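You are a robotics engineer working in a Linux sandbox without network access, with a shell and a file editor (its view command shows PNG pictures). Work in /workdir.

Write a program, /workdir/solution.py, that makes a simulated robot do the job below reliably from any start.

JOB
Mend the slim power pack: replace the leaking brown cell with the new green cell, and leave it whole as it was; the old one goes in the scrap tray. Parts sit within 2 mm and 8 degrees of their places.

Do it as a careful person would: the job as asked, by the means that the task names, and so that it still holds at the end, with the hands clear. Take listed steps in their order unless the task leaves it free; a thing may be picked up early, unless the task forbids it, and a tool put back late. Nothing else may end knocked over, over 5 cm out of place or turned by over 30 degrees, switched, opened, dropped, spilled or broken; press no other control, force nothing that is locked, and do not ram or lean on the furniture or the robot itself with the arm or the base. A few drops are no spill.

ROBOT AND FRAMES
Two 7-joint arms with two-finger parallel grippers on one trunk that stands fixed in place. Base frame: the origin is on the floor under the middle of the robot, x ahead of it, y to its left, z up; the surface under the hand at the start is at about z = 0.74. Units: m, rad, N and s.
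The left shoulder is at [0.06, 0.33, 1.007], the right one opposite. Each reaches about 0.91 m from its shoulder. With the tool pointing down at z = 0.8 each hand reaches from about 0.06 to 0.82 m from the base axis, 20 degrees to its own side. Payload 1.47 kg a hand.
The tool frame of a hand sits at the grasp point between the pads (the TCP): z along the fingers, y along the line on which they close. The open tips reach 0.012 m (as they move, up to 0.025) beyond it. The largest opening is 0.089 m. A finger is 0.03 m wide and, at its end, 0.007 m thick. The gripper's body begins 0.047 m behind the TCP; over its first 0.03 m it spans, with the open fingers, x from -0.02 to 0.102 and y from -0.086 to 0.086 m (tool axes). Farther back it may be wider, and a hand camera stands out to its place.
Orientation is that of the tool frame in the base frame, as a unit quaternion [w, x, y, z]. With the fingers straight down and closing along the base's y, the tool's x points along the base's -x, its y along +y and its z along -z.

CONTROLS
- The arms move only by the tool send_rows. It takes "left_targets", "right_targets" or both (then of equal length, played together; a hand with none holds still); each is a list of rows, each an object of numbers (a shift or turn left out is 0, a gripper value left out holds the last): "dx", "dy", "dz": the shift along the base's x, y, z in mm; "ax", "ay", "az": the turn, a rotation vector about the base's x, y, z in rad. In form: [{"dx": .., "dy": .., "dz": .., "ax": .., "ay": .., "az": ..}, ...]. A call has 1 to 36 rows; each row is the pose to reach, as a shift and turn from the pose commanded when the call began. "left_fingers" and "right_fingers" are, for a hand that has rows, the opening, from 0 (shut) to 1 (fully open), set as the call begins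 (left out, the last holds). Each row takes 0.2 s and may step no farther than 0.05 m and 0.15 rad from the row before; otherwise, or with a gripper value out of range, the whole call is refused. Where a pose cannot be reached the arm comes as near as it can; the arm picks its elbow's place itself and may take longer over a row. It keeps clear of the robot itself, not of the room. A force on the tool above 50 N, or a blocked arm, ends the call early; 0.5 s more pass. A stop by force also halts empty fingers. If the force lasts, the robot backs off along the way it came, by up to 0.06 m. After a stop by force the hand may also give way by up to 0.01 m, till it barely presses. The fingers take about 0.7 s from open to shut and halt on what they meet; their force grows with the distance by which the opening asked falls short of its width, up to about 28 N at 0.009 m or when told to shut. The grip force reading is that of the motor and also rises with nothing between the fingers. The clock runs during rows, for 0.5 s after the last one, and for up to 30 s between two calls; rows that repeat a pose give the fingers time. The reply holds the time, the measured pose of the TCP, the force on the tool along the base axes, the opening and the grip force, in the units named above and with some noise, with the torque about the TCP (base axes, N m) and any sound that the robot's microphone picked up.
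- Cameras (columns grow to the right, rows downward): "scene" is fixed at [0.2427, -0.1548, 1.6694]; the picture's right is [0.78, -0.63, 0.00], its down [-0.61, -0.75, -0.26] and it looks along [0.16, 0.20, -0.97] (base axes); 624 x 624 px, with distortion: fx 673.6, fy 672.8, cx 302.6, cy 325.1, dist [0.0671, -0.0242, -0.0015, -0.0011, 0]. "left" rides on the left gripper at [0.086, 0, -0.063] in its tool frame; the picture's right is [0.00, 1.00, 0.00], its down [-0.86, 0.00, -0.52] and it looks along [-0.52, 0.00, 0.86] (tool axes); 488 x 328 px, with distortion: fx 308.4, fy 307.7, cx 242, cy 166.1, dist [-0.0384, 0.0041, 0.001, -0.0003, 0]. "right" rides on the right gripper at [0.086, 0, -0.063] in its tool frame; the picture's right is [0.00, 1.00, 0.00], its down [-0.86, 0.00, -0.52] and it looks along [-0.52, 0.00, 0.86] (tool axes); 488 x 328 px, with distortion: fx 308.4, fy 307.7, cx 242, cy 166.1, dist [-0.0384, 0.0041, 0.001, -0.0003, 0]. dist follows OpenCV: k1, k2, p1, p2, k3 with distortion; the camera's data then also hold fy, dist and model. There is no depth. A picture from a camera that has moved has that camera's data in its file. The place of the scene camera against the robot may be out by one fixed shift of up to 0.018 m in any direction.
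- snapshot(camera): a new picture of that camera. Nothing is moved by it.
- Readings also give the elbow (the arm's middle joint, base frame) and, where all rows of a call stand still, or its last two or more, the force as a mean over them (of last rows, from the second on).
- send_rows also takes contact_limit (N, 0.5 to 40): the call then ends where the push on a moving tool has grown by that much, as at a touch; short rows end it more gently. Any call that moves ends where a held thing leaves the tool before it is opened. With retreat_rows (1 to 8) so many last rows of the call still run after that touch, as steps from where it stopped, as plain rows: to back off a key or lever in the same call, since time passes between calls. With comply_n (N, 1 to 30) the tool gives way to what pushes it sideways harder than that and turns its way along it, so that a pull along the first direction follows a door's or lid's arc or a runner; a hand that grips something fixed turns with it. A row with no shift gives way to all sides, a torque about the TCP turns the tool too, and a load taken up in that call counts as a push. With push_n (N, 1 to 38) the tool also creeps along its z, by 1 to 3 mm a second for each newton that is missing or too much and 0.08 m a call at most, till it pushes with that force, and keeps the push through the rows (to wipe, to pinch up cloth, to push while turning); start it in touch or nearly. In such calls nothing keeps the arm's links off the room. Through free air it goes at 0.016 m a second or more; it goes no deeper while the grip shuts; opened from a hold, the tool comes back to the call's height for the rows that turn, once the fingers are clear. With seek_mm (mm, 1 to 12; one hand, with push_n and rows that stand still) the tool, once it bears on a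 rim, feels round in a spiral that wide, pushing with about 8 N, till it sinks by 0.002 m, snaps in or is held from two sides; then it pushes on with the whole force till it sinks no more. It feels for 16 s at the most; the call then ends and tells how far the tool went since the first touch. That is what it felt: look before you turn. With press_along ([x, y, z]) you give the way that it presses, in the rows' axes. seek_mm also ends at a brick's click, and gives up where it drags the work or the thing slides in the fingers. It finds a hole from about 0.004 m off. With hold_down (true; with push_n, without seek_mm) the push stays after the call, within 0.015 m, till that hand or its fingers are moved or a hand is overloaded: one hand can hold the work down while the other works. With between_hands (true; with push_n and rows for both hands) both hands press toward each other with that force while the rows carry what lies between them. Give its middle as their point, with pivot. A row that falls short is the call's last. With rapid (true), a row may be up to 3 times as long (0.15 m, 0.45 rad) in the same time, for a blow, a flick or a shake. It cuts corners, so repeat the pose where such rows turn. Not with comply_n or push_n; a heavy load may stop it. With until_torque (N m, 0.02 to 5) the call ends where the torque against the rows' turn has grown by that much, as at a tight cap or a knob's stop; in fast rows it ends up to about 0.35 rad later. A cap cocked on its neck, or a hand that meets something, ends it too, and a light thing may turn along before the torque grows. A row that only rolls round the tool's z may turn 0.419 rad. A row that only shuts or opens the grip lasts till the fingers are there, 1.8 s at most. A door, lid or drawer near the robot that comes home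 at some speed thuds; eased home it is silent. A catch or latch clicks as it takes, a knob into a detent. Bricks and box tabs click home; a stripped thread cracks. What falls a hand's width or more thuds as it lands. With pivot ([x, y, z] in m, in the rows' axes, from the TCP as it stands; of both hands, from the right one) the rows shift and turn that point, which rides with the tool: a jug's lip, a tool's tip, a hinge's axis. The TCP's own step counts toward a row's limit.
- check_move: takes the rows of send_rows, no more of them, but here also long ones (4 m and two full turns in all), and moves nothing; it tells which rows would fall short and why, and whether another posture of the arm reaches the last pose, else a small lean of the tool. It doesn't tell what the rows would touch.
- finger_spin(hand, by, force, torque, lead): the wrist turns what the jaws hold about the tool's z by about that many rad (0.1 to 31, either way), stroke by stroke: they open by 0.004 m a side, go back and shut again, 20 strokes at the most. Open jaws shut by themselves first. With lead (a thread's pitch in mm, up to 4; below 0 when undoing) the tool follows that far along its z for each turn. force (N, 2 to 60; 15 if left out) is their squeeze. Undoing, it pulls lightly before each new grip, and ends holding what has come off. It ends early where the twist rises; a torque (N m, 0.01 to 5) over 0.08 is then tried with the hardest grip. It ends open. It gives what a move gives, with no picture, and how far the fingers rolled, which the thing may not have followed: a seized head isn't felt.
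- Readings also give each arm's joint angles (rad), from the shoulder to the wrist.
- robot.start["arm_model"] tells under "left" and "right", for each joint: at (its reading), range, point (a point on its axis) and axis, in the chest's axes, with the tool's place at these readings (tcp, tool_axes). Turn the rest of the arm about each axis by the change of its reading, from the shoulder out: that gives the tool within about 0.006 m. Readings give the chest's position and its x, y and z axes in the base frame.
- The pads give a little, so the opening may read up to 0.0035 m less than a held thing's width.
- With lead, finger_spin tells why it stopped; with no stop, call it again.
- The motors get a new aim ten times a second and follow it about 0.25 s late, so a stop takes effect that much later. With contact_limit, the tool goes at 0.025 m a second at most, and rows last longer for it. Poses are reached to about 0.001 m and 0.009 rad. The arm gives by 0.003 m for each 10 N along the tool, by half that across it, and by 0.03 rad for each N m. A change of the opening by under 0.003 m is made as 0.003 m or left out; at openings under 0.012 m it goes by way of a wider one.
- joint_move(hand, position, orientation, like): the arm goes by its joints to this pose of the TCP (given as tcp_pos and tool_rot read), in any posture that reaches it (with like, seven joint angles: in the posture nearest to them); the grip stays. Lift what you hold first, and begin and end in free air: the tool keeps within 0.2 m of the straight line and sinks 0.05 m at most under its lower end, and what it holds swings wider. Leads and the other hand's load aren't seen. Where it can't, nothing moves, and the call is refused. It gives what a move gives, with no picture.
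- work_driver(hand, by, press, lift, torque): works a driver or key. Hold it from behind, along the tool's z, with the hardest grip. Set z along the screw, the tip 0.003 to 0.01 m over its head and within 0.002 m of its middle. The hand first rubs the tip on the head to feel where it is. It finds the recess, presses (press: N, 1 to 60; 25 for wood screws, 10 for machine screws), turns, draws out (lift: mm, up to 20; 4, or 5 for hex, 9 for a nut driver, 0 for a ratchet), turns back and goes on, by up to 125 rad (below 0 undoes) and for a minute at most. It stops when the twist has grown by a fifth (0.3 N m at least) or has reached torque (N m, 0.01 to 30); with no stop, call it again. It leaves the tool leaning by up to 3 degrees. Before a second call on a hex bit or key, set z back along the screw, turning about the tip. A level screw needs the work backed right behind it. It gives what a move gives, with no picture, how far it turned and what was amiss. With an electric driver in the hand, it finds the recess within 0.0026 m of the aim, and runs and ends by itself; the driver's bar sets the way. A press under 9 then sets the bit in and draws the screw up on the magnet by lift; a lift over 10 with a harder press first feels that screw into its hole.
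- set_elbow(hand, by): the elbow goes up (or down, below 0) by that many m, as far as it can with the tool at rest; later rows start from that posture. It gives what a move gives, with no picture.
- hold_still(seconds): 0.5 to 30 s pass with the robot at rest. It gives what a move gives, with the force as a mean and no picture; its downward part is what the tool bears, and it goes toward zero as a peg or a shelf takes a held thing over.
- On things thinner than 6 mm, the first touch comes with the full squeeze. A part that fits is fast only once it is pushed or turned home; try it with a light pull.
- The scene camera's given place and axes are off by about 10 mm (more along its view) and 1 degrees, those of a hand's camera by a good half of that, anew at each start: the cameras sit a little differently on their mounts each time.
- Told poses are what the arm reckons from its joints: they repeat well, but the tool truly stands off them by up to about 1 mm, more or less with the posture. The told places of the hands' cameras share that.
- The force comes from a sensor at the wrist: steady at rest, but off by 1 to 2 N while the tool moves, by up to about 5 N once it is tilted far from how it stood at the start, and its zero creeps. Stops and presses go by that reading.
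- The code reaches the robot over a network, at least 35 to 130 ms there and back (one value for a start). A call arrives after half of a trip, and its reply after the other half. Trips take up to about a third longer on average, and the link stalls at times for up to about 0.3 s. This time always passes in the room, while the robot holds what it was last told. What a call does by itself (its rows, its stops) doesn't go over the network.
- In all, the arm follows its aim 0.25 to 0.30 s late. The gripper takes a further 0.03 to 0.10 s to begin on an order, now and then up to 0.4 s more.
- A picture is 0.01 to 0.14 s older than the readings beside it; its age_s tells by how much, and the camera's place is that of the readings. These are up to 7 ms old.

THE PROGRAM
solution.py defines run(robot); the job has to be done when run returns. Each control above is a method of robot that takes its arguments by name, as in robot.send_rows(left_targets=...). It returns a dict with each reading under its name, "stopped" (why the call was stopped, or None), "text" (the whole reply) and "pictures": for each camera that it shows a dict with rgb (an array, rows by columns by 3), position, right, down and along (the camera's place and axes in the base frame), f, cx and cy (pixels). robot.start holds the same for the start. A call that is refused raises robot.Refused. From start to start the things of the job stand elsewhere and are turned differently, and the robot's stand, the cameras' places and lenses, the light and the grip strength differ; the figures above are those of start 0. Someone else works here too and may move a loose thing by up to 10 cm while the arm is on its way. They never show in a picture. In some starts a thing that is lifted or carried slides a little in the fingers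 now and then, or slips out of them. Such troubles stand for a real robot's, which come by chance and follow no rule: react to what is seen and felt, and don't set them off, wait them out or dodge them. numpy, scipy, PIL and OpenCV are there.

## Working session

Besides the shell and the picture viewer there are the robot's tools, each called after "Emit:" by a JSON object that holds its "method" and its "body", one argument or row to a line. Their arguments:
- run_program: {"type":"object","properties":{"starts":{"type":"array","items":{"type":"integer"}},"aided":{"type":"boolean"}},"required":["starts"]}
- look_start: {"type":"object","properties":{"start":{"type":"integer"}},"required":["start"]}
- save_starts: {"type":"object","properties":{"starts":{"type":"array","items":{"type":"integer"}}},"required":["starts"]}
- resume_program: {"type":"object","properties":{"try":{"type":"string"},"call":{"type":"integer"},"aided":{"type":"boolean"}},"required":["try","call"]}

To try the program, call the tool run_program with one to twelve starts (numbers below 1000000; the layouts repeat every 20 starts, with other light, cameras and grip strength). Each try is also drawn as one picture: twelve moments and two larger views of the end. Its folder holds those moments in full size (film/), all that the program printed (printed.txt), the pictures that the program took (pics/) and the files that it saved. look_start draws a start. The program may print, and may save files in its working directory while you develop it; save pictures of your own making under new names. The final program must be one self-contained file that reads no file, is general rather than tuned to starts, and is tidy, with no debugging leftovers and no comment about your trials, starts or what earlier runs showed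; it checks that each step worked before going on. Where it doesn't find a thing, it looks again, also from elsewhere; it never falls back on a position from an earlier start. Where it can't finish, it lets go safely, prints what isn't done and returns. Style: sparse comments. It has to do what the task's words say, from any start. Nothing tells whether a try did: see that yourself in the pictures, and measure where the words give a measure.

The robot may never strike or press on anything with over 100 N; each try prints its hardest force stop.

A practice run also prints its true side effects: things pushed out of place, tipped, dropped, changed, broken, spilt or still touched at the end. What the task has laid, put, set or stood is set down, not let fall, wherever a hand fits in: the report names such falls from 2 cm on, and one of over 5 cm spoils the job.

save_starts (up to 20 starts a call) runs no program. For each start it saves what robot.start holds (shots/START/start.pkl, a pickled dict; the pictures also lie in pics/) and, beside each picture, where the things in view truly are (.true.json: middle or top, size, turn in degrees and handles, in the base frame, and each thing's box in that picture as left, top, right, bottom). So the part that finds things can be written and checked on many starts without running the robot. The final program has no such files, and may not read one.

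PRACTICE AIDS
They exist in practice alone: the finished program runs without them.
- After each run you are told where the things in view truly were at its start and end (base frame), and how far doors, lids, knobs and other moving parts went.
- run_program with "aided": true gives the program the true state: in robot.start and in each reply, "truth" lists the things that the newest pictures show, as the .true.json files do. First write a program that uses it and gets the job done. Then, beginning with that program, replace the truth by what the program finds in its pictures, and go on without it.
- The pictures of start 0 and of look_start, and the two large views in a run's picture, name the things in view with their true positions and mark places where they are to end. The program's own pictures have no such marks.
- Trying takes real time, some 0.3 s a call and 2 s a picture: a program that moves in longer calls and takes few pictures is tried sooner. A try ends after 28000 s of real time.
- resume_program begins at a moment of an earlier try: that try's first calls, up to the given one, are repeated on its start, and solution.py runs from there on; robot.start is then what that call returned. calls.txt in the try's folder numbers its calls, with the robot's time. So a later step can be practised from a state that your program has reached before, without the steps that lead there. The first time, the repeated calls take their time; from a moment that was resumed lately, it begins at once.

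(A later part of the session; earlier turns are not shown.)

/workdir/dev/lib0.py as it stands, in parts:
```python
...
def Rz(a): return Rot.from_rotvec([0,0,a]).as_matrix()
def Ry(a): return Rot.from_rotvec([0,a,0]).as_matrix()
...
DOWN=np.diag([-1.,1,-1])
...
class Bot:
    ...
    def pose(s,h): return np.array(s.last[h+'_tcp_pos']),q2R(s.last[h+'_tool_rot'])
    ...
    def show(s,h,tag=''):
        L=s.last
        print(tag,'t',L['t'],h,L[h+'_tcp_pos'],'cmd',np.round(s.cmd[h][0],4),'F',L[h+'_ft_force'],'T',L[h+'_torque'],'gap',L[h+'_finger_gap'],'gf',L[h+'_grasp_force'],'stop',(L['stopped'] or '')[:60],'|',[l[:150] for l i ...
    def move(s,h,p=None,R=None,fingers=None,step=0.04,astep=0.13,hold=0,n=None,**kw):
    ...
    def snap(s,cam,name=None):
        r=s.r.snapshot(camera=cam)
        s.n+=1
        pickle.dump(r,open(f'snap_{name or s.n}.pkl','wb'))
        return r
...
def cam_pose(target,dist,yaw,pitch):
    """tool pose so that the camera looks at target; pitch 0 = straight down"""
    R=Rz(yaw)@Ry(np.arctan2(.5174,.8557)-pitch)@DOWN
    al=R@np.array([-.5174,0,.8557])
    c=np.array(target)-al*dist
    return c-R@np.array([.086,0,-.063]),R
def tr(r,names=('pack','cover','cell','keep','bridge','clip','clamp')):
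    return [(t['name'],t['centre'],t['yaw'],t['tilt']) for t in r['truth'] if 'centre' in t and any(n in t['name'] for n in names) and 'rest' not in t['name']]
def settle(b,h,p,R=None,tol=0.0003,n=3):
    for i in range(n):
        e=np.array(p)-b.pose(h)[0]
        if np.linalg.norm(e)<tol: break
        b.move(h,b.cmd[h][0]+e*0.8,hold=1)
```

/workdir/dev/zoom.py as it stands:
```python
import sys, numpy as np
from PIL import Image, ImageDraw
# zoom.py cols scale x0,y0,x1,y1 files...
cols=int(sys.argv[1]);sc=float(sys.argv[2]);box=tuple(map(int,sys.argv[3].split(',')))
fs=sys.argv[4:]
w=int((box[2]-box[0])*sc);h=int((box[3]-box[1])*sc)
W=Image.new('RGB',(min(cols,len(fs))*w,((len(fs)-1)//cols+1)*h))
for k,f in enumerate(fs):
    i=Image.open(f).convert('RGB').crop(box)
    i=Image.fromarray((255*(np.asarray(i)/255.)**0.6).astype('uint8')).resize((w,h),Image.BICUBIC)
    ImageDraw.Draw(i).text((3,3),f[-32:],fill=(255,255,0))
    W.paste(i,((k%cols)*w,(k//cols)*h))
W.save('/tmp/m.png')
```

Emit:
{"method": "resume_program", "body": {
  "try": "runs/006_start0",
  "call": 81,
  "aided": true
}}

```text
start 0: the program ran to its end; ended at 116 s after 40 calls; force stops 0; side effects: w bank is still touched; w bank cell old is still touched; picture: runs/007_start0/film.png
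truly, at the start (base frame, m): slim power pack middle [0.481, -0.161, 0.753], turned -98.0 degrees; green cell middle [0.392, 0.181, 0.748], turned 97.0 degrees; cell cover middle [0.483, -0.144, 0.757], turned -98.0 degrees; w scrap top [0.368, -0.013, 0.744], turned 3.0 degrees; scrap tray middle [0.368, -0.013, 0.755], turned 3.0 degrees; cell rest middle [0.475, 0.15, 0.75], turned -90.0 degrees; leaflet middle [0.725, 0.043, 0.873], turned -82.0 degrees; ink refill middle [0.455, -0.6, 0.797], turned -90.0 degrees
truly, at the end (base frame, m): slim power pack middle [0.483, -0.16, 0.753], turned -95.0 degrees; cell clamp middle [0.56, -0.001, 0.746], turned -95.0 degrees; green cell middle [0.497, -0.145, 0.752], turned -95.0 degrees; cell cover middle [0.49, -0.001, 0.75], turned -95.0 degrees; leaking brown cell middle [0.472, -0.143, 0.752], turned -95.0 degrees; w scrap top [0.368, -0.013, 0.744], turned 3.0 degrees; scrap tray middle [0.368, -0.013, 0.755], turned 3.0 degrees; cell rest middle [0.475, 0.15, 0.75], turned -90.0 degrees; leaflet middle [0.725, 0.043, 0.873], turned -82.0 degrees
0.4728, -0.1421, 0.7958] cmd [ 0.4722 -0.1418  0.7953] F [0.0, -0.3, 0.4] T [0.04, 0.0, 0.0] gap 0.0 gf 22.9 stop  | []
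[('slim power pack', [0.483, -0.16, 0.753], -95.0, 0), ('leaking brown cell', [0.472, -0.143, 0.752], -95.0, 0)]
 t 95.1 left [0.4721, -0.1418, 0.8266] cmd [ 0.4722 -0.1418  0.8263] F [0.1, 0.2, 0.4] T [-0.04, 0.01, 0.0] gap 0.0 gf 22.7 stop  | []
[('slim power pack', [0.483, -0.16, 0.753], -95.0, 0), ('leaking brown cell', [0.472, -0.143, 0.752], -95.0, 0)]
 t 99.9 left [0.4727, -0.1421, 0.796] cmd [ 0.4722 -0.1418  0.7963] F [0.1, 0.2, 0.5] T [-0.02, 0.02, 0.0] gap 0.0 gf 22.4 stop  | []
 t 101.1 left [0.4722, -0.1419, 0.7952] cmd [ 0.4722 -0.1418  0.7953] F [-0.2, 0.4, 0.7] T [-0.05, -0.02, 0.0] gap 0.0 gf 22.1 stop  | []
 t 102.3 left [0.4717, -0.1418, 0.7944] cmd [ 0.4722 -0.1418  0.7943] F [-0.1, 0.1, 0.6] T [-0.01, -0.01, 0.0] gap 0.0 gf 22.8 stop  | []
 t 103.7 left [0.4728, -0.1414, 0.793] cmd [ 0.4722 -0.1418  0.7933] F [0.3, 0.1, 0.3] T [0.0, 0.04, 0.0] gap 0.0 gf 22.6 stop  | []
 t 104.9 left [0.4726, -0.1411, 0.7921] cmd [ 0.4722 -0.1418  0.7923] F [-0.1, 0.2, 0.1] T [-0.02, -0.01, 0.0] gap 0.0 gf 22.6 stop  | []
 t 106.1 left [0.4723, -0.1416, 0.7914] cmd [ 0.4722 -0.1418  0.7913] F [0.1, 0.1, 0.5] T [-0.01, 0.02, 0.01] gap 0.0 gf 22.9 stop  | []
 t 107.3 left [0.4721, -0.1414, 0.7905] cmd [ 0.4722 -0.1418  0.7903] F [0.3, 0.1, 0.3] T [-0.01, 0.04, 0.01] gap 0.0 gf 22.9 stop  | []
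 t 108.5 left [0.4728, -0.1421, 0.7897] cmd [ 0.4722 -0.1418  0.7893] F [0.1, 0.4, 0.7] T [-0.06, 0.01, 0.0] gap 0.0 gf 22.4 stop  | []
 t 109.7 left [0.4722, -0.1417, 0.7883] cmd [ 0.4722 -0.1418  0.7883] F [0.3, 0.4, 0.7] T [-0.05, 0.04, 0.0] gap 0.0 gf 23.1 stop  | []
 t 110.9 left [0.4719, -0.1417, 0.7876] cmd [ 0.4722 -0.1418  0.7873] F [0.2, 0.2, 0.5] T [-0.03, 0.03, 0.01] gap 0.0 gf 22.6 stop  | []
 t 112.1 left [0.4724, -0.1421, 0.7866] cmd [ 0.4722 -0.1418  0.7863] F [0.2, 0.3, 0.3] T [-0.04, 0.03, 0.0] gap 0.0 gf 22.1 stop  | []
 t 113.3 left [0.4727, -0.1409, 0.7855] cmd [ 0.4722 -0.1418  0.7853] F [0.4, -0.1, 0.7] T [0.02, 0.06, 0.0] gap 0.0 gf 22.3 stop  | []
 t 114.5 left [0.4728, -0.1414, 0.7853] cmd [ 0.4722 -0.1418  0.7843] F [0.3, -0.4, 1.4] T [0.01, 0.01, 0.0] gap 0.0 gf 22.2 stop  | []
 t 115.7 left [0.4728, -0.1414, 0.7852] cmd [ 0.4722 -0.1418  0.7833] F [0.0, 0.6, 3.5] T [0.0, 0.05, 0.0] gap 0.0 gf 22.5 stop  | []
[('slim power pack', [0.483, -0.16, 0.753], -95.0, 0), ('leaking brown cell', [0.472, -0.143, 0.752], -95.0, 0)]
```

```bash
cd /workdir; cat runs/007*/printed.txt | cut -c1-330 | head -30; tail -3 runs/007*/calls.txt;  python3 dev/zoom.py 3 1.7 70,0,430,328 $(ls runs/007*/pics/*png | tail -n 11 | sed -n '1,2p;8,11p')
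```

```text
 t 82.7 left [0.4725, -0.1419, 0.7862] cmd [ 0.4724 -0.1421  0.786 ] F [0.6, 0.1, 1.2] T [-0.01, 0.04, 0.0] gap 0.0189 gf 0.1 stop  | []
 t 84.3 left [0.4722, -0.1418, 0.7863] cmd [ 0.4722 -0.1418  0.7863] F [0.4, 0.0, 0.6] T [-0.01, 0.04, 0.0] gap 0.0189 gf 0.3 stop stopped in row 4 (left hand): the force on the tool changed  | []
[('slim power pack', [0.483, -0.16, 0.753], -95.0, 0), ('green cell', [0.497, -0.145, 0.752], -95.0, 5), ('cell cover', [0.49, -0.001, 0.75], -95.0, 0), ('leaking brown cell', [0.472, -0.143, 0.752], -95.0, 0)]
 t 86.2 left [0.4727, -0.1423, 0.7865] cmd [ 0.4722 -0.1418  0.7863] F [0.3, -0.2, 0.3] T [0.04, 0.05, 0.0] gap 0.0 gf 22.8 stop  | []
[('slim power pack', [0.483, -0.16, 0.753], -95.0, 0), ('green cell', [0.497, -0.145, 0.752], -95.0, 5), ('cell cover', [0.49, -0.001, 0.75], -95.0, 0), ('leaking brown cell', [0.472, -0.143, 0.752], -95.0, 0)]
 t 87.4 left [0.4727, -0.142, 0.788] cmd [ 0.4722 -0.1418  0.7878] F [0.1, -0.1, 0.4] T [0.01, 0.01, 0.01] gap 0.0 gf 22.9 stop  | []
[('slim power pack', [0.483, -0.16, 0.753], -95.0, 0), ('leaking brown cell', [0.472, -0.143, 0.752], -95.0, 0)]
 t 88.7 left [0.473, -0.1414, 0.789] cmd [ 0.4722 -0.1418  0.7893] F [0.2, 0.3, 0.3] T [-0.05, 0.02, 0.0] gap 0.0 gf 23.1 stop  | []
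[('slim power pack', [0.483, -0.16, 0.753], -95.0, 0), ('leaking brown cell', [0.472, -0.143, 0.752], -95.0, 0)]
 t 90.0 left [0.4728, -0.1416, 0.7909] cmd [ 0.4722 -0.1418  0.7908] F [0.1, 0.0, 0.6] T [0.01, 0.01, 0.0] gap 0.0 gf 22.7 stop  | []
[('slim power pack', [0.483, -0.16, 0.753], -95.0, 0), ('leaking brown cell', [0.472, -0.143, 0.752], -95.0, 0)]
 t 91.3 left [0.4724, -0.1415, 0.7919] cmd [ 0.4722 -0.1418  0.7923] F [0.4, 0.4, 0.5] T [-0.05, 0.06, 0.0] gap 0.0 gf 22.9 stop  | []
[('slim power pack', [0.483, -0.16, 0.753], -95.0, 0), ('leaking brown cell', [0.472, -0.143, 0.752], -95.0, 0)]
 t 92.5 left [0.4721, -0.1413, 0.7933] cmd [ 0.4722 -0.1418  0.7938] F [0.4, 0.2, 0.4] T [-0.03, 0.06, 0.0] gap 0.0 gf 23.0 stop  | []
[('slim power pack', [0.483, -0.16, 0.753], -95.0, 0), ('leaking brown cell', [0.472, -0.143, 0.752], -95.0, 0)]
 t 93.8 left [0.4728, -0.1421, 0.7958] cmd [ 0.4722 -0.1418  0.7953] F [0.0, -0.3, 0.4] T [0.04, 0.0, 0.0] gap 0.0 gf 22.9 stop  | []
[('slim power pack', [0.483, -0.16, 0.753], -95.0, 0), ('leaking brown cell', [0.472, -0.143, 0.752], -95.0, 0)]
 t 95.1 left [0.4721, -0.1418, 0.8266] cmd [ 0.4722 -0.1418  0.8263] F [0.1, 0.2, 0.4] T [-0.04, 0.01, 0.0] gap 0.0 gf 22.7 stop  | []
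[('slim power pack', [0.483, -0.16, 0.753], -95.0, 0), ('leaking brown cell', [0.472, -0.143, 0.752], -95.0, 0)]
 t 99.9 left [0.4727, -0.1421, 0.796] cmd [ 0.4722 -0.1418  0.7963] F [0.1, 0.2, 0.5] T [-0.02, 0.02, 0.0] gap 0.0 gf 22.4 stop  | []
 t 101.1 left [0.4722, -0.1419, 0.7952] cmd [ 0.4722 -0.1418  0.7953] F [-0.2, 0.4, 0.7] T [-0.05, -0.02, 0.0] gap 0.0 gf 22.1 stop  | []
 t 102.3 left [0.4717, -0.1418, 0.7944] cmd [ 0.4722 -0.1418  0.7943] F [-0.1, 0.1, 0.6] T [-0.01, -0.01, 0.0] gap 0.0 gf 22.8 stop  | []
 t 103.7 left [0.4728, -0.1414, 0.793] cmd [ 0.4722 -0.1418  0.7933] F [0.3, 0.1, 0.3] T [0.0, 0.04, 0.0] gap 0.0 gf 22.6 stop  | []
 t 104.9 left [0.4726, -0.1411, 0.7921] cmd [ 0.4722 -0.1418  0.7923] F [-0.1, 0.2, 0.1] T [-0.02, -0.01, 0.0] gap 0.0 gf 22.6 stop  | []
 t 106.1 left [0.4723, -0.1416, 0.7914] cmd [ 0.4722 -0.1418  0.7913] F [0.1, 0.1, 0.5] T [-0.01, 0.02, 0.01] gap 0.0 gf 22.9 stop  | []
 t 107.3 left [0.4721, -0.1414, 0.7905] cmd [ 0.4722 -0.1418  0.7903] F [0.3, 0.1, 0.3] T [-0.01, 0.04, 0.01] gap 0.0 gf 22.9 stop  | []
 t 108.5 left [0.4728, -0.1421, 0.7897] cmd [ 0.4722 -0.1418  0.7893] F [0.1, 0.4, 0.7] T [-0.06, 0.01, 0.0] gap 0.0 gf 22.4 stop  | []
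 t 109.7 left [0.4722, -0.1417, 0.7883] cmd [ 0.4722 -0.1418  0.7883] F [0.3, 0.4, 0.7] T [-0.05, 0.04, 0.0] gap 0.0 gf 23.1 stop  | []
 t 110.9 left [0.4719, -0.1417, 0.7876] cmd [ 0.4722 -0.1418  0.7873] F [0.2, 0.2, 0.5] T [-0.03, 0.03, 0.01] gap 0.0 gf 22.6 stop  | []
 t 112.1 left [0.4724, -0.1421, 0.7866] cmd [ 0.4722 -0.1418  0.7863] F [0.2, 0.3, 0.3] T [-0.04, 0.03, 0.0] gap 0.0 gf 22.1 stop  | []
119 114.5 s send_rows
120 115.7 s send_rows
121 115.8 s snapshot
```

View /tmp/m.png

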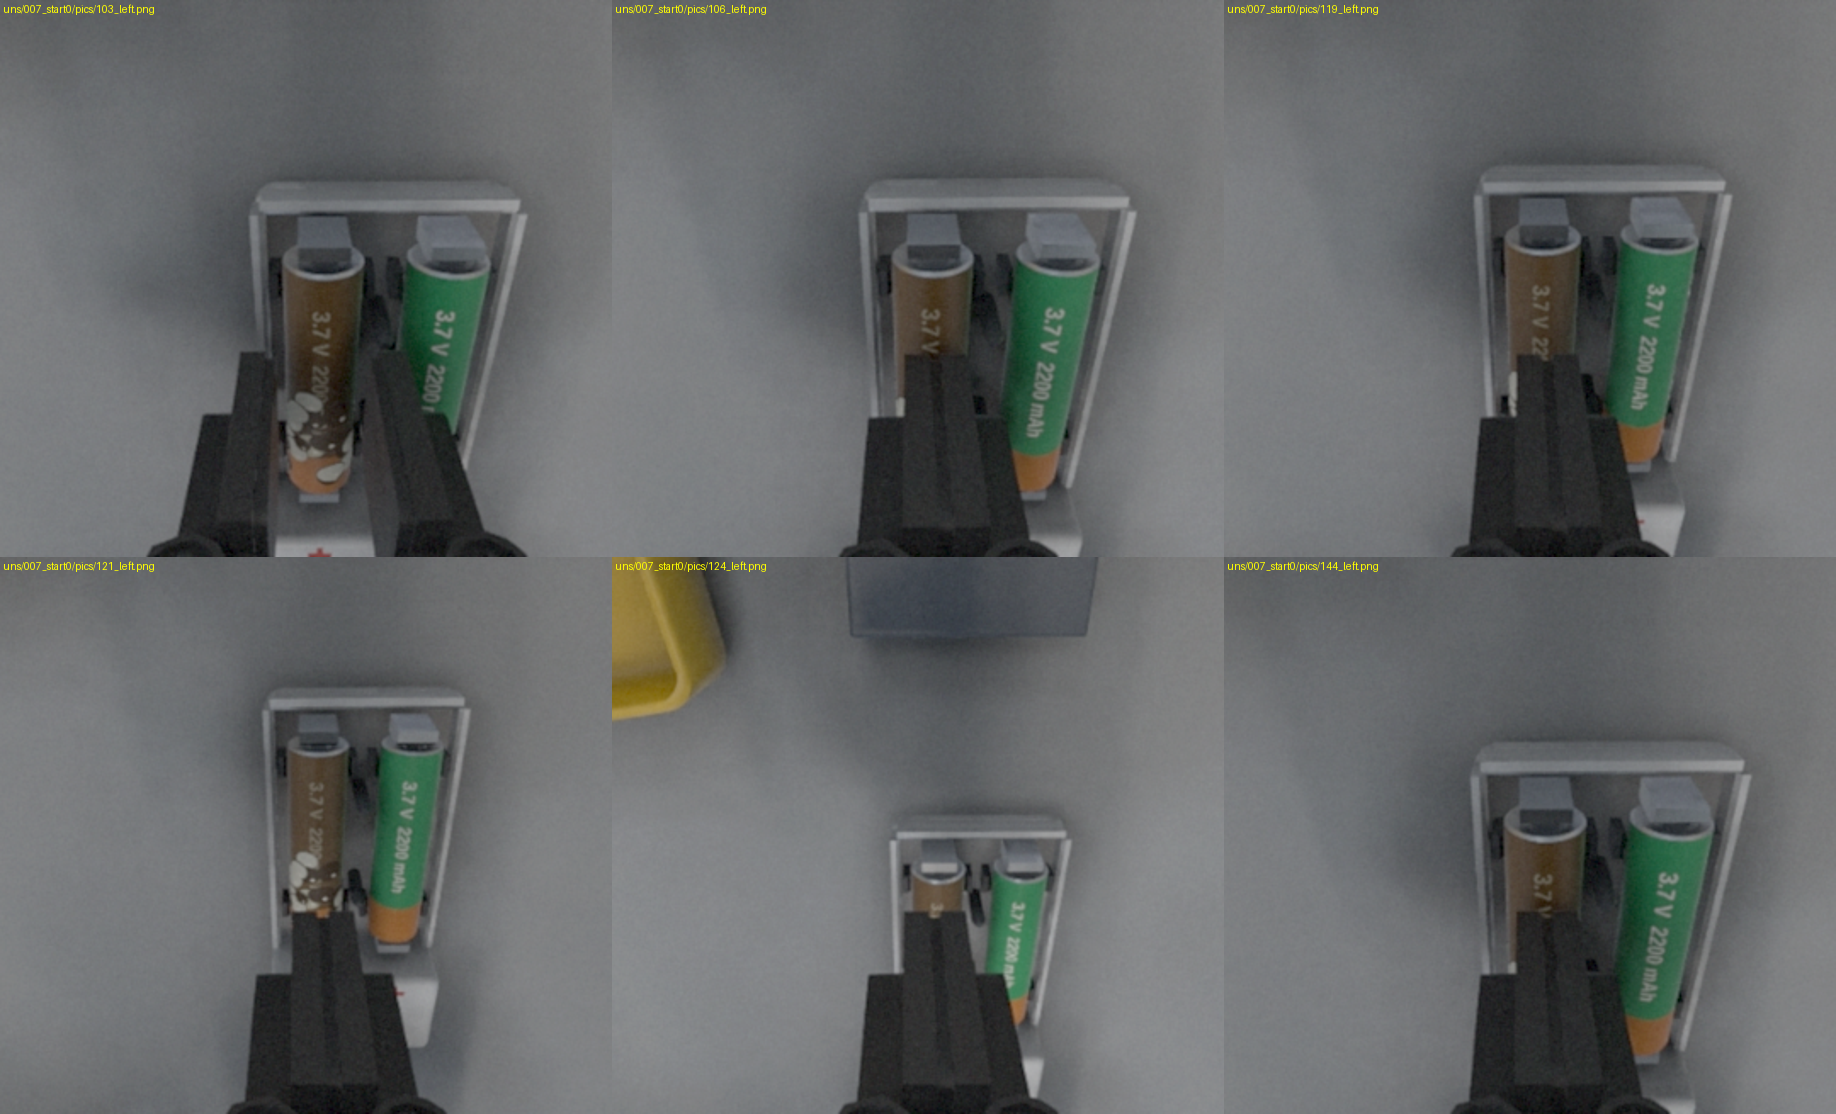

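```bash
cd /workdir; cat > dev/e7.py <<'EOF'
def run(robot):
    robot.start=robot.hold_still(seconds=0.5)
    b=Bot(robot)
    P=np.array([0.4831,-0.1603,0.]); Rp=Rz(-95*D)
    W=lambda x,y,z:P+Rp@np.array([x,y,z])
    RL=Rp@DOWN
    for x in [-0.0175,-0.017,-0.0165,-0.016,-0.0155,-0.015,-0.014]:
        b.move('left',W(x,-0.0125,0.789),RL); settle(b,'left',W(x,-0.0125,0.789))
        b.move('left',b.cmd['left'][0]-[0,0,0.014],step=0.001,contact_limit=3)
        print(x,np.round(Rp.T@(b.pose('left')[0]-P),4),b.last['left_ft_force'],b.last['left_torque'])
        b.move('left',b.cmd['left'][0]+[0,0,0.003],step=0.001)
        if b.pose('left')[0][2]<0.785: b.snap('left');b.move('left',b.cmd['left'][0]+[0,0,0.01],step=0.003)
    b.move('left',W(-0.017,-0.0125,0.85))
    b.move('right',b.cmd['right'][0]+[0,0,0.03]); b.move('right',[0.40,-0.40,0.95])
    b.move('left',[0.45,0.05,0.95],Rz(180*D)@DOWN,fingers=0.21)
    p,R=cam_pose([0.45,0.05,0.935],0.2,90*D,85*D)
    b.move('right',p,R,fingers=1); b.show('right'); b.snap('right')
    b.move('left',R=Rz(90*D)@DOWN); b.snap('right')
    b.move('left',fingers=1,hold=4); b.snap('right')
EOF
cat dev/lib0.py dev/e7.py > solution.py
```

```text
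(no output)
```

Emit:
{"method": "resume_program", "body": {
  "try": "runs/006_start0",
  "call": 81,
  "aided": true
}}

```text
start 0: the program ran to its end; ended at 144 s after 52 calls; force stops 0; side effects: none; picture: runs/008_start0/film.png
truly, at the start (base frame, m): slim power pack middle [0.481, -0.161, 0.753], turned -98.0 degrees; green cell middle [0.392, 0.181, 0.748], turned 97.0 degrees; cell cover middle [0.483, -0.144, 0.757], turned -98.0 degrees; w scrap top [0.368, -0.013, 0.744], turned 3.0 degrees; scrap tray middle [0.368, -0.013, 0.755], turned 3.0 degrees; cell rest middle [0.475, 0.15, 0.75], turned -90.0 degrees; leaflet middle [0.725, 0.043, 0.873], turned -82.0 degrees; ink refill middle [0.455, -0.6, 0.797], turned -90.0 degrees
truly, at the end (base frame, m): slim power pack middle [0.481, -0.159, 0.753], turned -97.0 degrees; cell clamp middle [0.56, -0.001, 0.746], turned -95.0 degrees; green cell middle [0.495, -0.144, 0.752], turned -97.0 degrees; green cell middle [0.392, 0.181, 0.748], turned 97.0 degrees; cell cover middle [0.49, -0.001, 0.75], turned -95.0 degrees; leaking brown cell middle [0.47, -0.141, 0.752], turned -97.0 degrees; w scrap top [0.368, -0.013, 0.744], turned 3.0 degrees; scrap tray middle [0.368, -0.013, 0.755], turned 3.0 degrees; cell rest middle [0.475, 0.15, 0.75], turned -90.0 degrees; leaflet middle [0.725, 0.043, 0.873], turned -82.0 degrees; black charging insert middle [0.425, 0.405, 0.756], turned -107.0 degrees; brass thumb nut middle [0.535, 0.418, 0.755], turned 90.0 degrees
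-0.0175 [-0.018  -0.0125  0.7865] [0.0, 0.7, 1.1] [-0.09, -0.02, 0.0]
-0.017 [-0.0178 -0.0127  0.7863] [0.1, -0.1, 0.5] [0.02, 0.02, 0.0]
-0.0165 [-0.0171 -0.0118  0.7864] [-0.1, 0.1, 0.0] [-0.01, 0.0, 0.0]
-0.016 [-0.0162 -0.0126  0.7867] [-0.1, 0.0, 0.0] [0.01, -0.02, 0.0]
-0.0155 [-0.0165 -0.0127  0.7861] [0.4, -0.5, 0.5] [0.0, 0.01, -0.01]
-0.015 [-0.0153 -0.0128  0.7863] [0.2, 0.1, 0.6] [0.0, 0.03, 0.0]
-0.014 [-0.0139 -0.0125  0.7865] [0.0, 0.4, 0.4] [-0.04, 0.0, 0.0]
 t 138.7 right [0.4457, -0.0473, 0.9735] cmd [ 0.45   -0.0476  0.9847] F [0.5, 2.6, 0.1] T [-0.26, 0.02, 0.06] gap 0.089 gf 0.0 stop  | []
```

```bash
cd /workdir; python3 dev/zoom.py 3 1.35 0,0,488,328 $(ls runs/008*/pics/*png | tail -n 3)
```

```text
(no output)
```

View /tmp/m.png

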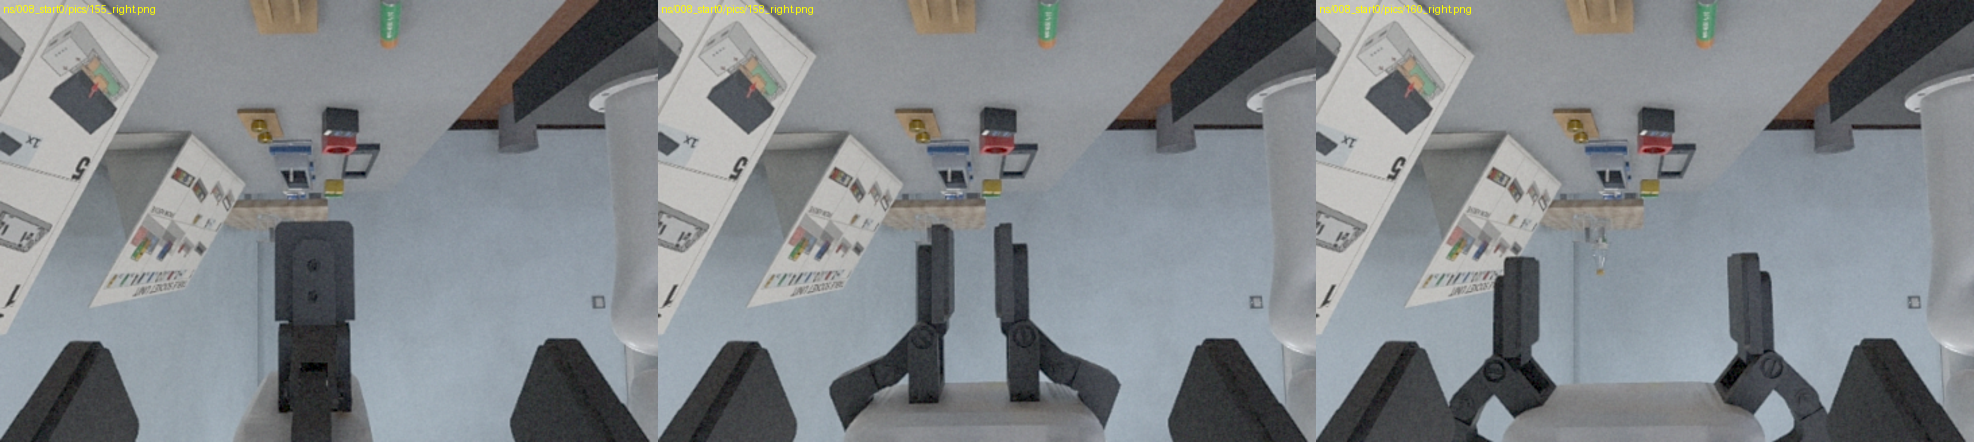

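```bash
cd /workdir; cat > dev/vt.py <<'EOF'
import numpy as np, json, cv2, glob
from PIL import Image
from scipy.spatial.transform import Rotation as Rot
from scipy.optimize import least_squares
def load(f):
    d=json.load(open(f.replace('.png','.json'))); d['rgb']=np.asarray(Image.open(f).convert('RGB')); d['file']=f; return d
def campose(p,c):
    R=np.array([p['right'],p['down'],p['along']]).T
    U,_,V=np.linalg.svd(R); R=U@V
    return np.array(p['position'])+R@c[:3], R@Rot.from_rotvec(c[3:6]).as_matrix()
def proj(p,c,X):
    o,R=campose(p,c); Y=(np.atleast_2d(X)-o)@R
    x,y=Y[:,0]/Y[:,2],Y[:,1]/Y[:,2]; k1,k2,p1,p2,k3=p['dist']; r=x*x+y*y; g=1+r*(k1+r*(k2+r*k3))
    return np.c_[p['f']*(x*g+2*p1*x*y+p2*(r+2*x*x))+p['cx'],p['fy']*(y*g+p1*(r+2*y*y)+2*p2*x*y)+p['cy']]
def ray(p,c,uv):
    o,R=campose(p,c)
    K=np.array([[p['f'],0,p['cx']],[0,p['fy'],p['cy']],[0,0,1]])
    n=cv2.undistortPoints(np.array(uv,float).reshape(-1,1,2),K,np.array(p['dist'],float)).reshape(-1,2)
    return o,np.c_[n,np.ones(len(n))]@R.T
def onz(p,c,uv,z):
    o,d=ray(p,c,uv); return o+d*((z-o[2])/d[:,2:3])
def Rz(a): return Rot.from_rotvec([0,0,a]).as_matrix()
def W(P,X): return np.atleast_2d(X)@Rz(P[2]).T+[P[0],P[1],0]
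def blob(p,uv,ch,r):
    im=p['rgb'].astype(float); s=(im[...,0]-im[...,1]) if ch=='r' else im[...,2]-im[...,0]
    s=s/(cv2.GaussianBlur(im.mean(2),(0,0),4)+5)
    uv=np.array(uv,float)
    for rr in (r*1.6,r,r):
        x0,y0=int(round(uv[0])),int(round(uv[1]));k=int(rr+1)
        if x0<k or y0<k or x0+k>=s.shape[1] or y0+k>=s.shape[0]: return None
        w=s[y0-k:y0+k+1,x0-k:x0+k+1]; Y,X=np.mgrid[y0-k:y0+k+1,x0-k:x0+k+1]
        w=w-np.median(w); w=w*(np.hypot(X-uv[0],Y-uv[1])<rr)
        if w.max()<0.1: return None
        w=np.clip(w-0.3*w.max(),0,None); uv=np.array([(w*X).sum(),(w*Y).sum()])/w.sum()
    return uv
EOF
cat > dev/ba0.py <<'EOF'
import sys; sys.path.insert(0,'dev')
from vt import *
np.set_printoptions(precision=2,suppress=True,linewidth=200)
G=[(sorted(glob.glob('runs/002*/pics/*left.png'))[1:6]+['runs/002_start0/pics/000_left.png'],[0.481,-0.161,-98*np.pi/180]),
   (sorted(glob.glob('runs/005*/pics/*png'))[-7:],[0.482,-0.159,-97.5*np.pi/180])]
def comps(p,P,ch):
    im=p['rgb'].astype(float); s=(im[...,0]-im[...,1]) if ch=='r' else im[...,2]-im[...,0]
    s=s/(cv2.GaussianBlur(im.mean(2),(0,0),4)+5); s=cv2.GaussianBlur(s,(0,0),0.7); s=s-cv2.medianBlur((s*100+100).clip(0,255).astype('uint8'),15)/100+1
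    n,l,st,ce=cv2.connectedComponentsWithStats((s>(0.15 if ch=='r' else 0.12)).astype('uint8'))
    X=(onz(p,np.zeros(6),ce[1:],0.767)-[P[0],P[1],0])@Rz(P[2]) if n>1 else np.zeros((0,3))
    ok=(abs(X[:,0]-(0.031 if ch=='r' else 0.051))<0.011)&(abs(X[:,1])<0.022)&(st[1:,4]<150)
    o=np.argsort(X[ok,1]); return ce[1:][ok][o],X[ok][o]
obs=[]
for g,(fs,P) in enumerate(G):
    for f in fs:
        p=load(f)
        for ch,n,off in(('r',2,0),('b',4,2)):
            uv,X=comps(p,P,ch); print(f[-24:],ch,(X[:,:2]*1000).round(1).tolist())
            if len(uv)==n:
                for i in range(n):
                    u=blob(p,uv[i],ch,7 if ch=='r' else 3)
                    if u is not None: obs.append((g,p,off+i,u))
def unpack(v):
    F=np.array([[v[18],-v[19],v[22]],[v[18],v[19],v[22]]]+[[v[20],k*v[21],v[22]] for k in(-1.5,-.5,.5,1.5)])
    return v[:6],v[6:12],[v[12:15],v[15:18]],F
def res(v):
    cl,cr,Ps,F=unpack(v)
    r=[proj(p,cl if 'left' in p['file'] else cr,W(Ps[g],F[i]))[0]-u for g,p,i,u in obs]
    return np.r_[np.ravel(r),v[:3]/0.005*.2,v[3:6]/0.01*.2,v[6:9]/0.005*.2,v[9:12]/0.01*.2,(v[18]-0.031)*1000,(v[22]-0.767)*300]
v=np.r_[np.zeros(12),G[0][1],G[1][1],0.031,0.0125,0.051,0.006,0.767]
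s=least_squares(res,v,x_scale=0.001,loss='soft_l1',f_scale=0.5); print(s.x*1000); r=res(s.x)[:-14].reshape(-1,2); print(r.std(0))
for (g,p,i,u),e in zip(obs,r):
    if i==0: print(p['file'][-20:],e)
np.save('dev/ba0.npy',s.x)
EOF
python3 dev/ba0.py
```

```text
start0/pics/003_left.png r [[23.8, -15.5], [23.9, 10.3]]
start0/pics/003_left.png b [[44.6, -11.8], [44.5, -5.7], [44.6, 0.6], [44.3, 6.4]]
start0/pics/006_left.png r [[25.7, -14.7], [24.3, 10.7]]
start0/pics/006_left.png b [[46.4, -10.9], [46.3, -4.7], [46.3, 1.5], [46.3, 7.6]]
start0/pics/008_left.png r [[24.8, -15.9], [24.6, 9.9]]
start0/pics/008_left.png b [[45.2, -12.2], [45.1, -6.0], [45.2, 0.3], [45.2, 6.4]]
start0/pics/010_left.png r [[24.2, -18.0], [23.9, 7.2]]
start0/pics/010_left.png b [[44.5, -14.1], [44.4, -8.2], [44.5, -1.8], [44.2, 3.8]]
start0/pics/013_left.png r [[24.2, -7.1], [23.9, 18.6]]
start0/pics/013_left.png b [[44.7, 2.8], [44.5, 8.8]]
start0/pics/000_left.png r [[22.7, -17.3], [23.1, 8.4]]
start0/pics/000_left.png b []
start0/pics/050_left.png r [[30.7, -7.1], [30.7, 19.5]]
start0/pics/050_left.png b []
start0/pics/053_left.png r [[29.7, -7.1], [29.7, 19.1]]
start0/pics/053_left.png b [[50.6, -3.3], [50.5, 3.0], [50.6, 9.3], [50.7, 15.5]]
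start0/pics/055_left.png r [[26.7, -6.8], [26.3, 18.8]]
start0/pics/055_left.png b []
start0/pics/058_left.png r [[36.7, -8.7], [36.7, 17.6]]
start0/pics/058_left.png b [[57.8, -4.8], [57.7, 1.4], [57.7, 7.8], [57.8, 14.0]]
tart0/pics/063_right.png r []
tart0/pics/063_right.png b [[43.4, -15.4], [43.3, -12.2], [43.0, 14.0], [43.1, 17.3]]
tart0/pics/067_right.png r [[39.9, -13.7], [39.8, 15.0]]
tart0/pics/067_right.png b []
tart0/pics/070_right.png r [[39.2, -11.4], [39.0, 16.9]]
tart0/pics/070_right.png b [[62.0, -0.0], [61.8, 6.5], [61.6, 13.0]]
[   -4.63     1.02     5.99    -6.69   -10.06     6.66     3.24    -0.05    15.76    -2.77    -1.81    11.77   480.52  -159.54 -1710.32   481.73  -158.14 -1708.78    31.      12.62    51.35     6.02
   767.15]
[0.4  0.19]
t0/pics/003_left.png [ 0.02 -0.17]
t0/pics/006_left.png [0.34 0.18]
t0/pics/008_left.png [-0.16 -0.25]
t0/pics/010_left.png [0.34 0.02]
t0/pics/013_left.png [-0.22  0.26]
t0/pics/000_left.png [-0.34  0.2 ]
t0/pics/050_left.png [-1.02  0.05]
t0/pics/053_left.png [ 0.29 -0.29]
t0/pics/055_left.png [0.13 0.42]
t0/pics/058_left.png [-0.08 -0.22]
0/pics/067_right.png [0.03 0.03]
0/pics/070_right.png [ 0.1  -0.04]
```

```bash
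cd /workdir; cat > dev/v0.py <<'EOF'
CAL={'left':np.array([-4.63,1.02,5.99,-6.69,-10.06,6.66])/1000}
def packpose(p,P,c):
    F=np.array([[0.031,-0.0125,0.767],[0.031,0.0125,0.767]])
    u=[blob(p,x,'r',8) for x in proj(p,c,W(P,F))]
    u=[blob(p,x,'r',8) for x in u]
    X=onz(p,c,u,0.767); d=X[1]-X[0]; yaw=np.arctan2(d[1],d[0])-np.pi/2
    m=X.mean(0)-Rz(yaw)@[0.031,0,0]
    return np.array([m[0],m[1],yaw])
EOF
cat > dev/e8.py <<'EOF'
def run(robot):
    robot.start=robot.hold_still(seconds=0.5)
    b=Bot(robot)
    b.move('left',[0.45,-0.05,0.88])
    b.move('right',b.cmd['right'][0]+[0,0,0.03]); b.move('right',[0.36,-0.42,0.95])
    P=np.array([0.481,-0.159,-97*D])
    b.move('left',R=Rz(170*D)@DOWN)
    T=30*D
    tipc=np.array([-0.0138,0,0.0248])
    def at(x,y,z): 
        R=Rz(P[2]+np.pi)@Ry(T)@DOWN
        return W(P,[x,y,z])[0]-R@tipc,R
    b.move('left',*at(-0.017,-0.0125,0.80),fingers=0.6);b.show('left')
    P=packpose(b.snap('left')['pictures']['left'],P,CAL['left']);print(P[:2],P[2]/D)
    for x in(-0.0205,):
        b.move('left',*at(x,-0.0125,0.766),fingers=0.205,hold=3);settle(b,'left',at(x,-0.0125,0.766)[0]);b.snap('left')
        b.move('left',b.cmd['left'][0]-[0,0,0.02],step=0.001,contact_limit=3);b.show('left')
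        p,R=b.pose('left'); print('corner',(p+R@tipc-[P[0],P[1],0])@Rz(P[2]))
    print(tr(b.snap('left'),('pack','cell')))
    b.move('left',fingers=0.0,hold=4); b.show('left');print(tr(b.snap('left'),('pack','brown')))
    p=b.cmd['left'][0]
    for k in range(1,6):
        b.move('left',p+[0,0,k*0.002],hold=2); b.show('left')
        print(tr(b.snap('left'),('pack','brown')))
    b.move('left',p+[0,0,0.04],hold=2); b.show('left');print(tr(b.snap('left'),('pack','brown')))
EOF
cat dev/lib0.py dev/vt.py dev/v0.py dev/e8.py > solution.py
```

```text
(no output)
```

Emit:
{"method": "resume_program", "body": {
  "try": "runs/006_start0",
  "call": 81,
  "aided": true
}}

```text
start 0: the program ran to its end; ended at 107 s after 25 calls; force stops 0; side effects: w bank is still touched; w bank cell old is still touched; picture: runs/009_start0/film.png
truly, at the start (base frame, m): slim power pack middle [0.481, -0.161, 0.753], turned -98.0 degrees; green cell middle [0.392, 0.181, 0.748], turned 97.0 degrees; cell cover middle [0.483, -0.144, 0.757], turned -98.0 degrees; w scrap top [0.368, -0.013, 0.744], turned 3.0 degrees; scrap tray middle [0.368, -0.013, 0.755], turned 3.0 degrees; cell rest middle [0.475, 0.15, 0.75], turned -90.0 degrees; leaflet middle [0.725, 0.043, 0.873], turned -82.0 degrees; ink refill middle [0.455, -0.6, 0.797], turned -90.0 degrees
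truly, at the end (base frame, m): slim power pack middle [0.481, -0.158, 0.793], turned -97.0 degrees; cell clamp middle [0.56, -0.001, 0.746], turned -95.0 degrees; green cell middle [0.495, -0.144, 0.792], turned -97.0 degrees; green cell middle [0.392, 0.181, 0.748], turned 97.0 degrees; cell cover middle [0.49, -0.001, 0.75], turned -95.0 degrees; leaking brown cell middle [0.471, -0.141, 0.792], turned -97.0 degrees; w scrap top [0.368, -0.013, 0.744], turned 3.0 degrees; scrap tray middle [0.368, -0.013, 0.755], turned 3.0 degrees; cell rest middle [0.475, 0.15, 0.75], turned -90.0 degrees; leaflet middle [0.725, 0.043, 0.873], turned -82.0 degrees
 t 91.2 left [0.4707, -0.1396, 0.8285] cmd [ 0.4707 -0.1402  0.8284] F [0.1, 0.0, 0.5] T [0.03, 0.04, -0.01] gap 0.0538 gf 0.0 stop  | []
[ 0.48070911 -0.15777909] -97.39435537759267
 t 97.0 left [0.4712, -0.1352, 0.7806] cmd [ 0.4712 -0.1352  0.7806] F [0.1, 0.0, 1.5] T [0.01, 0.06, -0.02] gap 0.0176 gf 0.1 stop stopped in row 18 (left hand): the force on the tool changed | []
corner [-0.02061943 -0.01219947  0.75222464]
[('slim power pack', [0.481, -0.159, 0.753], -97.0, 0), ('cell clamp', [0.56, -0.001, 0.746], -95.0, 0), ('green cell', [0.495, -0.144, 0.752], -97.0, 5), ('cell cover', [0.49, -0.001, 0.75], -95.0, 0), ('leaking brown cell', [0.47, -0.141, 0.752], -97.0, 0)]
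 t 98.9 left [0.4711, -0.135, 0.7806] cmd [ 0.4712 -0.1352  0.7806] F [-0.1, 0.3, 0.4] T [0.02, 0.08, -0.01] gap 0.016 gf 27.6 stop  | []
[('slim power pack', [0.481, -0.159, 0.754], -97.0, 0), ('leaking brown cell', [0.471, -0.141, 0.752], -97.0, 0)]
 t 100.2 left [0.471, -0.1349, 0.7823] cmd [ 0.4712 -0.1352  0.7826] F [0.2, 0.3, -1.0] T [0.01, 0.07, -0.02] gap 0.016 gf 28.2 stop  | []
[('slim power pack', [0.481, -0.159, 0.755], -97.0, 0), ('leaking brown cell', [0.471, -0.141, 0.754], -97.0, 0)]
 t 101.4 left [0.471, -0.1351, 0.7839] cmd [ 0.4712 -0.1352  0.7846] F [0.2, 0.3, -1.0] T [0.01, 0.07, -0.02] gap 0.016 gf 28.1 stop  | []
[('slim power pack', [0.481, -0.159, 0.757], -97.0, 0), ('leaking brown cell', [0.471, -0.141, 0.755], -97.0, 0)]
 t 102.7 left [0.471, -0.1353, 0.7863] cmd [ 0.4712 -0.1352  0.7866] F [0.2, 0.1, -1.3] T [0.01, 0.07, -0.02] gap 0.016 gf 27.9 stop  | []
[('slim power pack', [0.481, -0.159, 0.759], -97.0, 0), ('leaking brown cell', [0.471, -0.141, 0.758], -97.0, 0)]
 t 104.0 left [0.4711, -0.135, 0.7878] cmd [ 0.4712 -0.1352  0.7886] F [0.2, 0.3, -1.2] T [0.0, 0.08, -0.02] gap 0.016 gf 28.2 stop  | []
[('slim power pack', [0.481, -0.159, 0.76], -97.0, 0), ('leaking brown cell', [0.471, -0.141, 0.759], -97.0, 0)]
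 t 105.3 left [0.4709, -0.135, 0.7903] cmd [ 0.4712 -0.1352  0.7906] F [-0.1, 0.0, -1.1] T [0.05, 0.03, 0.0] gap 0.016 gf 27.5 stop  | []
[('slim power pack', [0.481, -0.159, 0.763], -97.0, 1), ('leaking brown cell', [0.471, -0.141, 0.762], -97.0, 1)]
 t 106.5 left [0.4709, -0.1347, 0.8205] cmd [ 0.4712 -0.1352  0.8206] F [0.0, -0.1, -1.4] T [0.05, 0.05, -0.01] gap 0.016 gf 27.8 stop  | []
[('slim power pack', [0.481, -0.158, 0.793], -97.0, 1), ('leaking brown cell', [0.471, -0.141, 0.792], -97.0, 1)]
```

```bash
cd /workdir; head -7 runs/009*/printed.txt | cut -c1-300; tail -n 20 runs/009*/calls.txt | tr '\n' ';'; python3 dev/zoom.py 3 1.7 70,0,430,328 $(ls runs/009*/pics/*png | tail -n 10 | sed -n '1,4p;9,10p')
```

```text
 t 91.2 left [0.4707, -0.1396, 0.8285] cmd [ 0.4707 -0.1402  0.8284] F [0.1, 0.0, 0.5] T [0.03, 0.04, -0.01] gap 0.0538 gf 0.0 stop  | []
[ 0.48070911 -0.15777909] -97.39435537759267
 t 97.0 left [0.4712, -0.1352, 0.7806] cmd [ 0.4712 -0.1352  0.7806] F [0.1, 0.0, 1.5] T [0.01, 0.06, -0.02] gap 0.0176 gf 0.1 stop stopped in row 18 (left hand): the force on the tool changed | []
corner [-0.02061943 -0.01219947  0.75222464]
[('slim power pack', [0.481, -0.159, 0.753], -97.0, 0), ('cell clamp', [0.56, -0.001, 0.746], -95.0, 0), ('green cell', [0.495, -0.144, 0.752], -97.0, 5), ('cell cover', [0.49, -0.001, 0.75], -95.0, 0), ('leaking brown cell', [0.47, -0.141, 0.752], -97.0, 0)]
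 t 98.9 left [0.4711, -0.135, 0.7806] cmd [ 0.4712 -0.1352  0.7806] F [-0.1, 0.3, 0.4] T [0.02, 0.08, -0.01] gap 0.016 gf 27.6 stop  | []
[('slim power pack', [0.481, -0.159, 0.754], -97.0, 0), ('leaking brown cell', [0.471, -0.141, 0.752], -97.0, 0)]
87 91.2 s send_rows;88 91.3 s snapshot;89 92.8 s send_rows;90 92.8 s snapshot;91 97.0 s send_rows;92 97.1 s snapshot;93 98.9 s send_rows;94 98.9 s snapshot;95 100.2 s send_rows;96 100.2 s snapshot;97 101.4 s send_rows;98 101.5 s snapshot;99 102.7 s send_rows;100 102.8 s snapshot;101 104.0 s send_rows;102 104.1 s snapshot;103 105.3 s send_rows;104 105.3 s snapshot;105 106.5 s send_rows;106 106.6 s snapshot;
```

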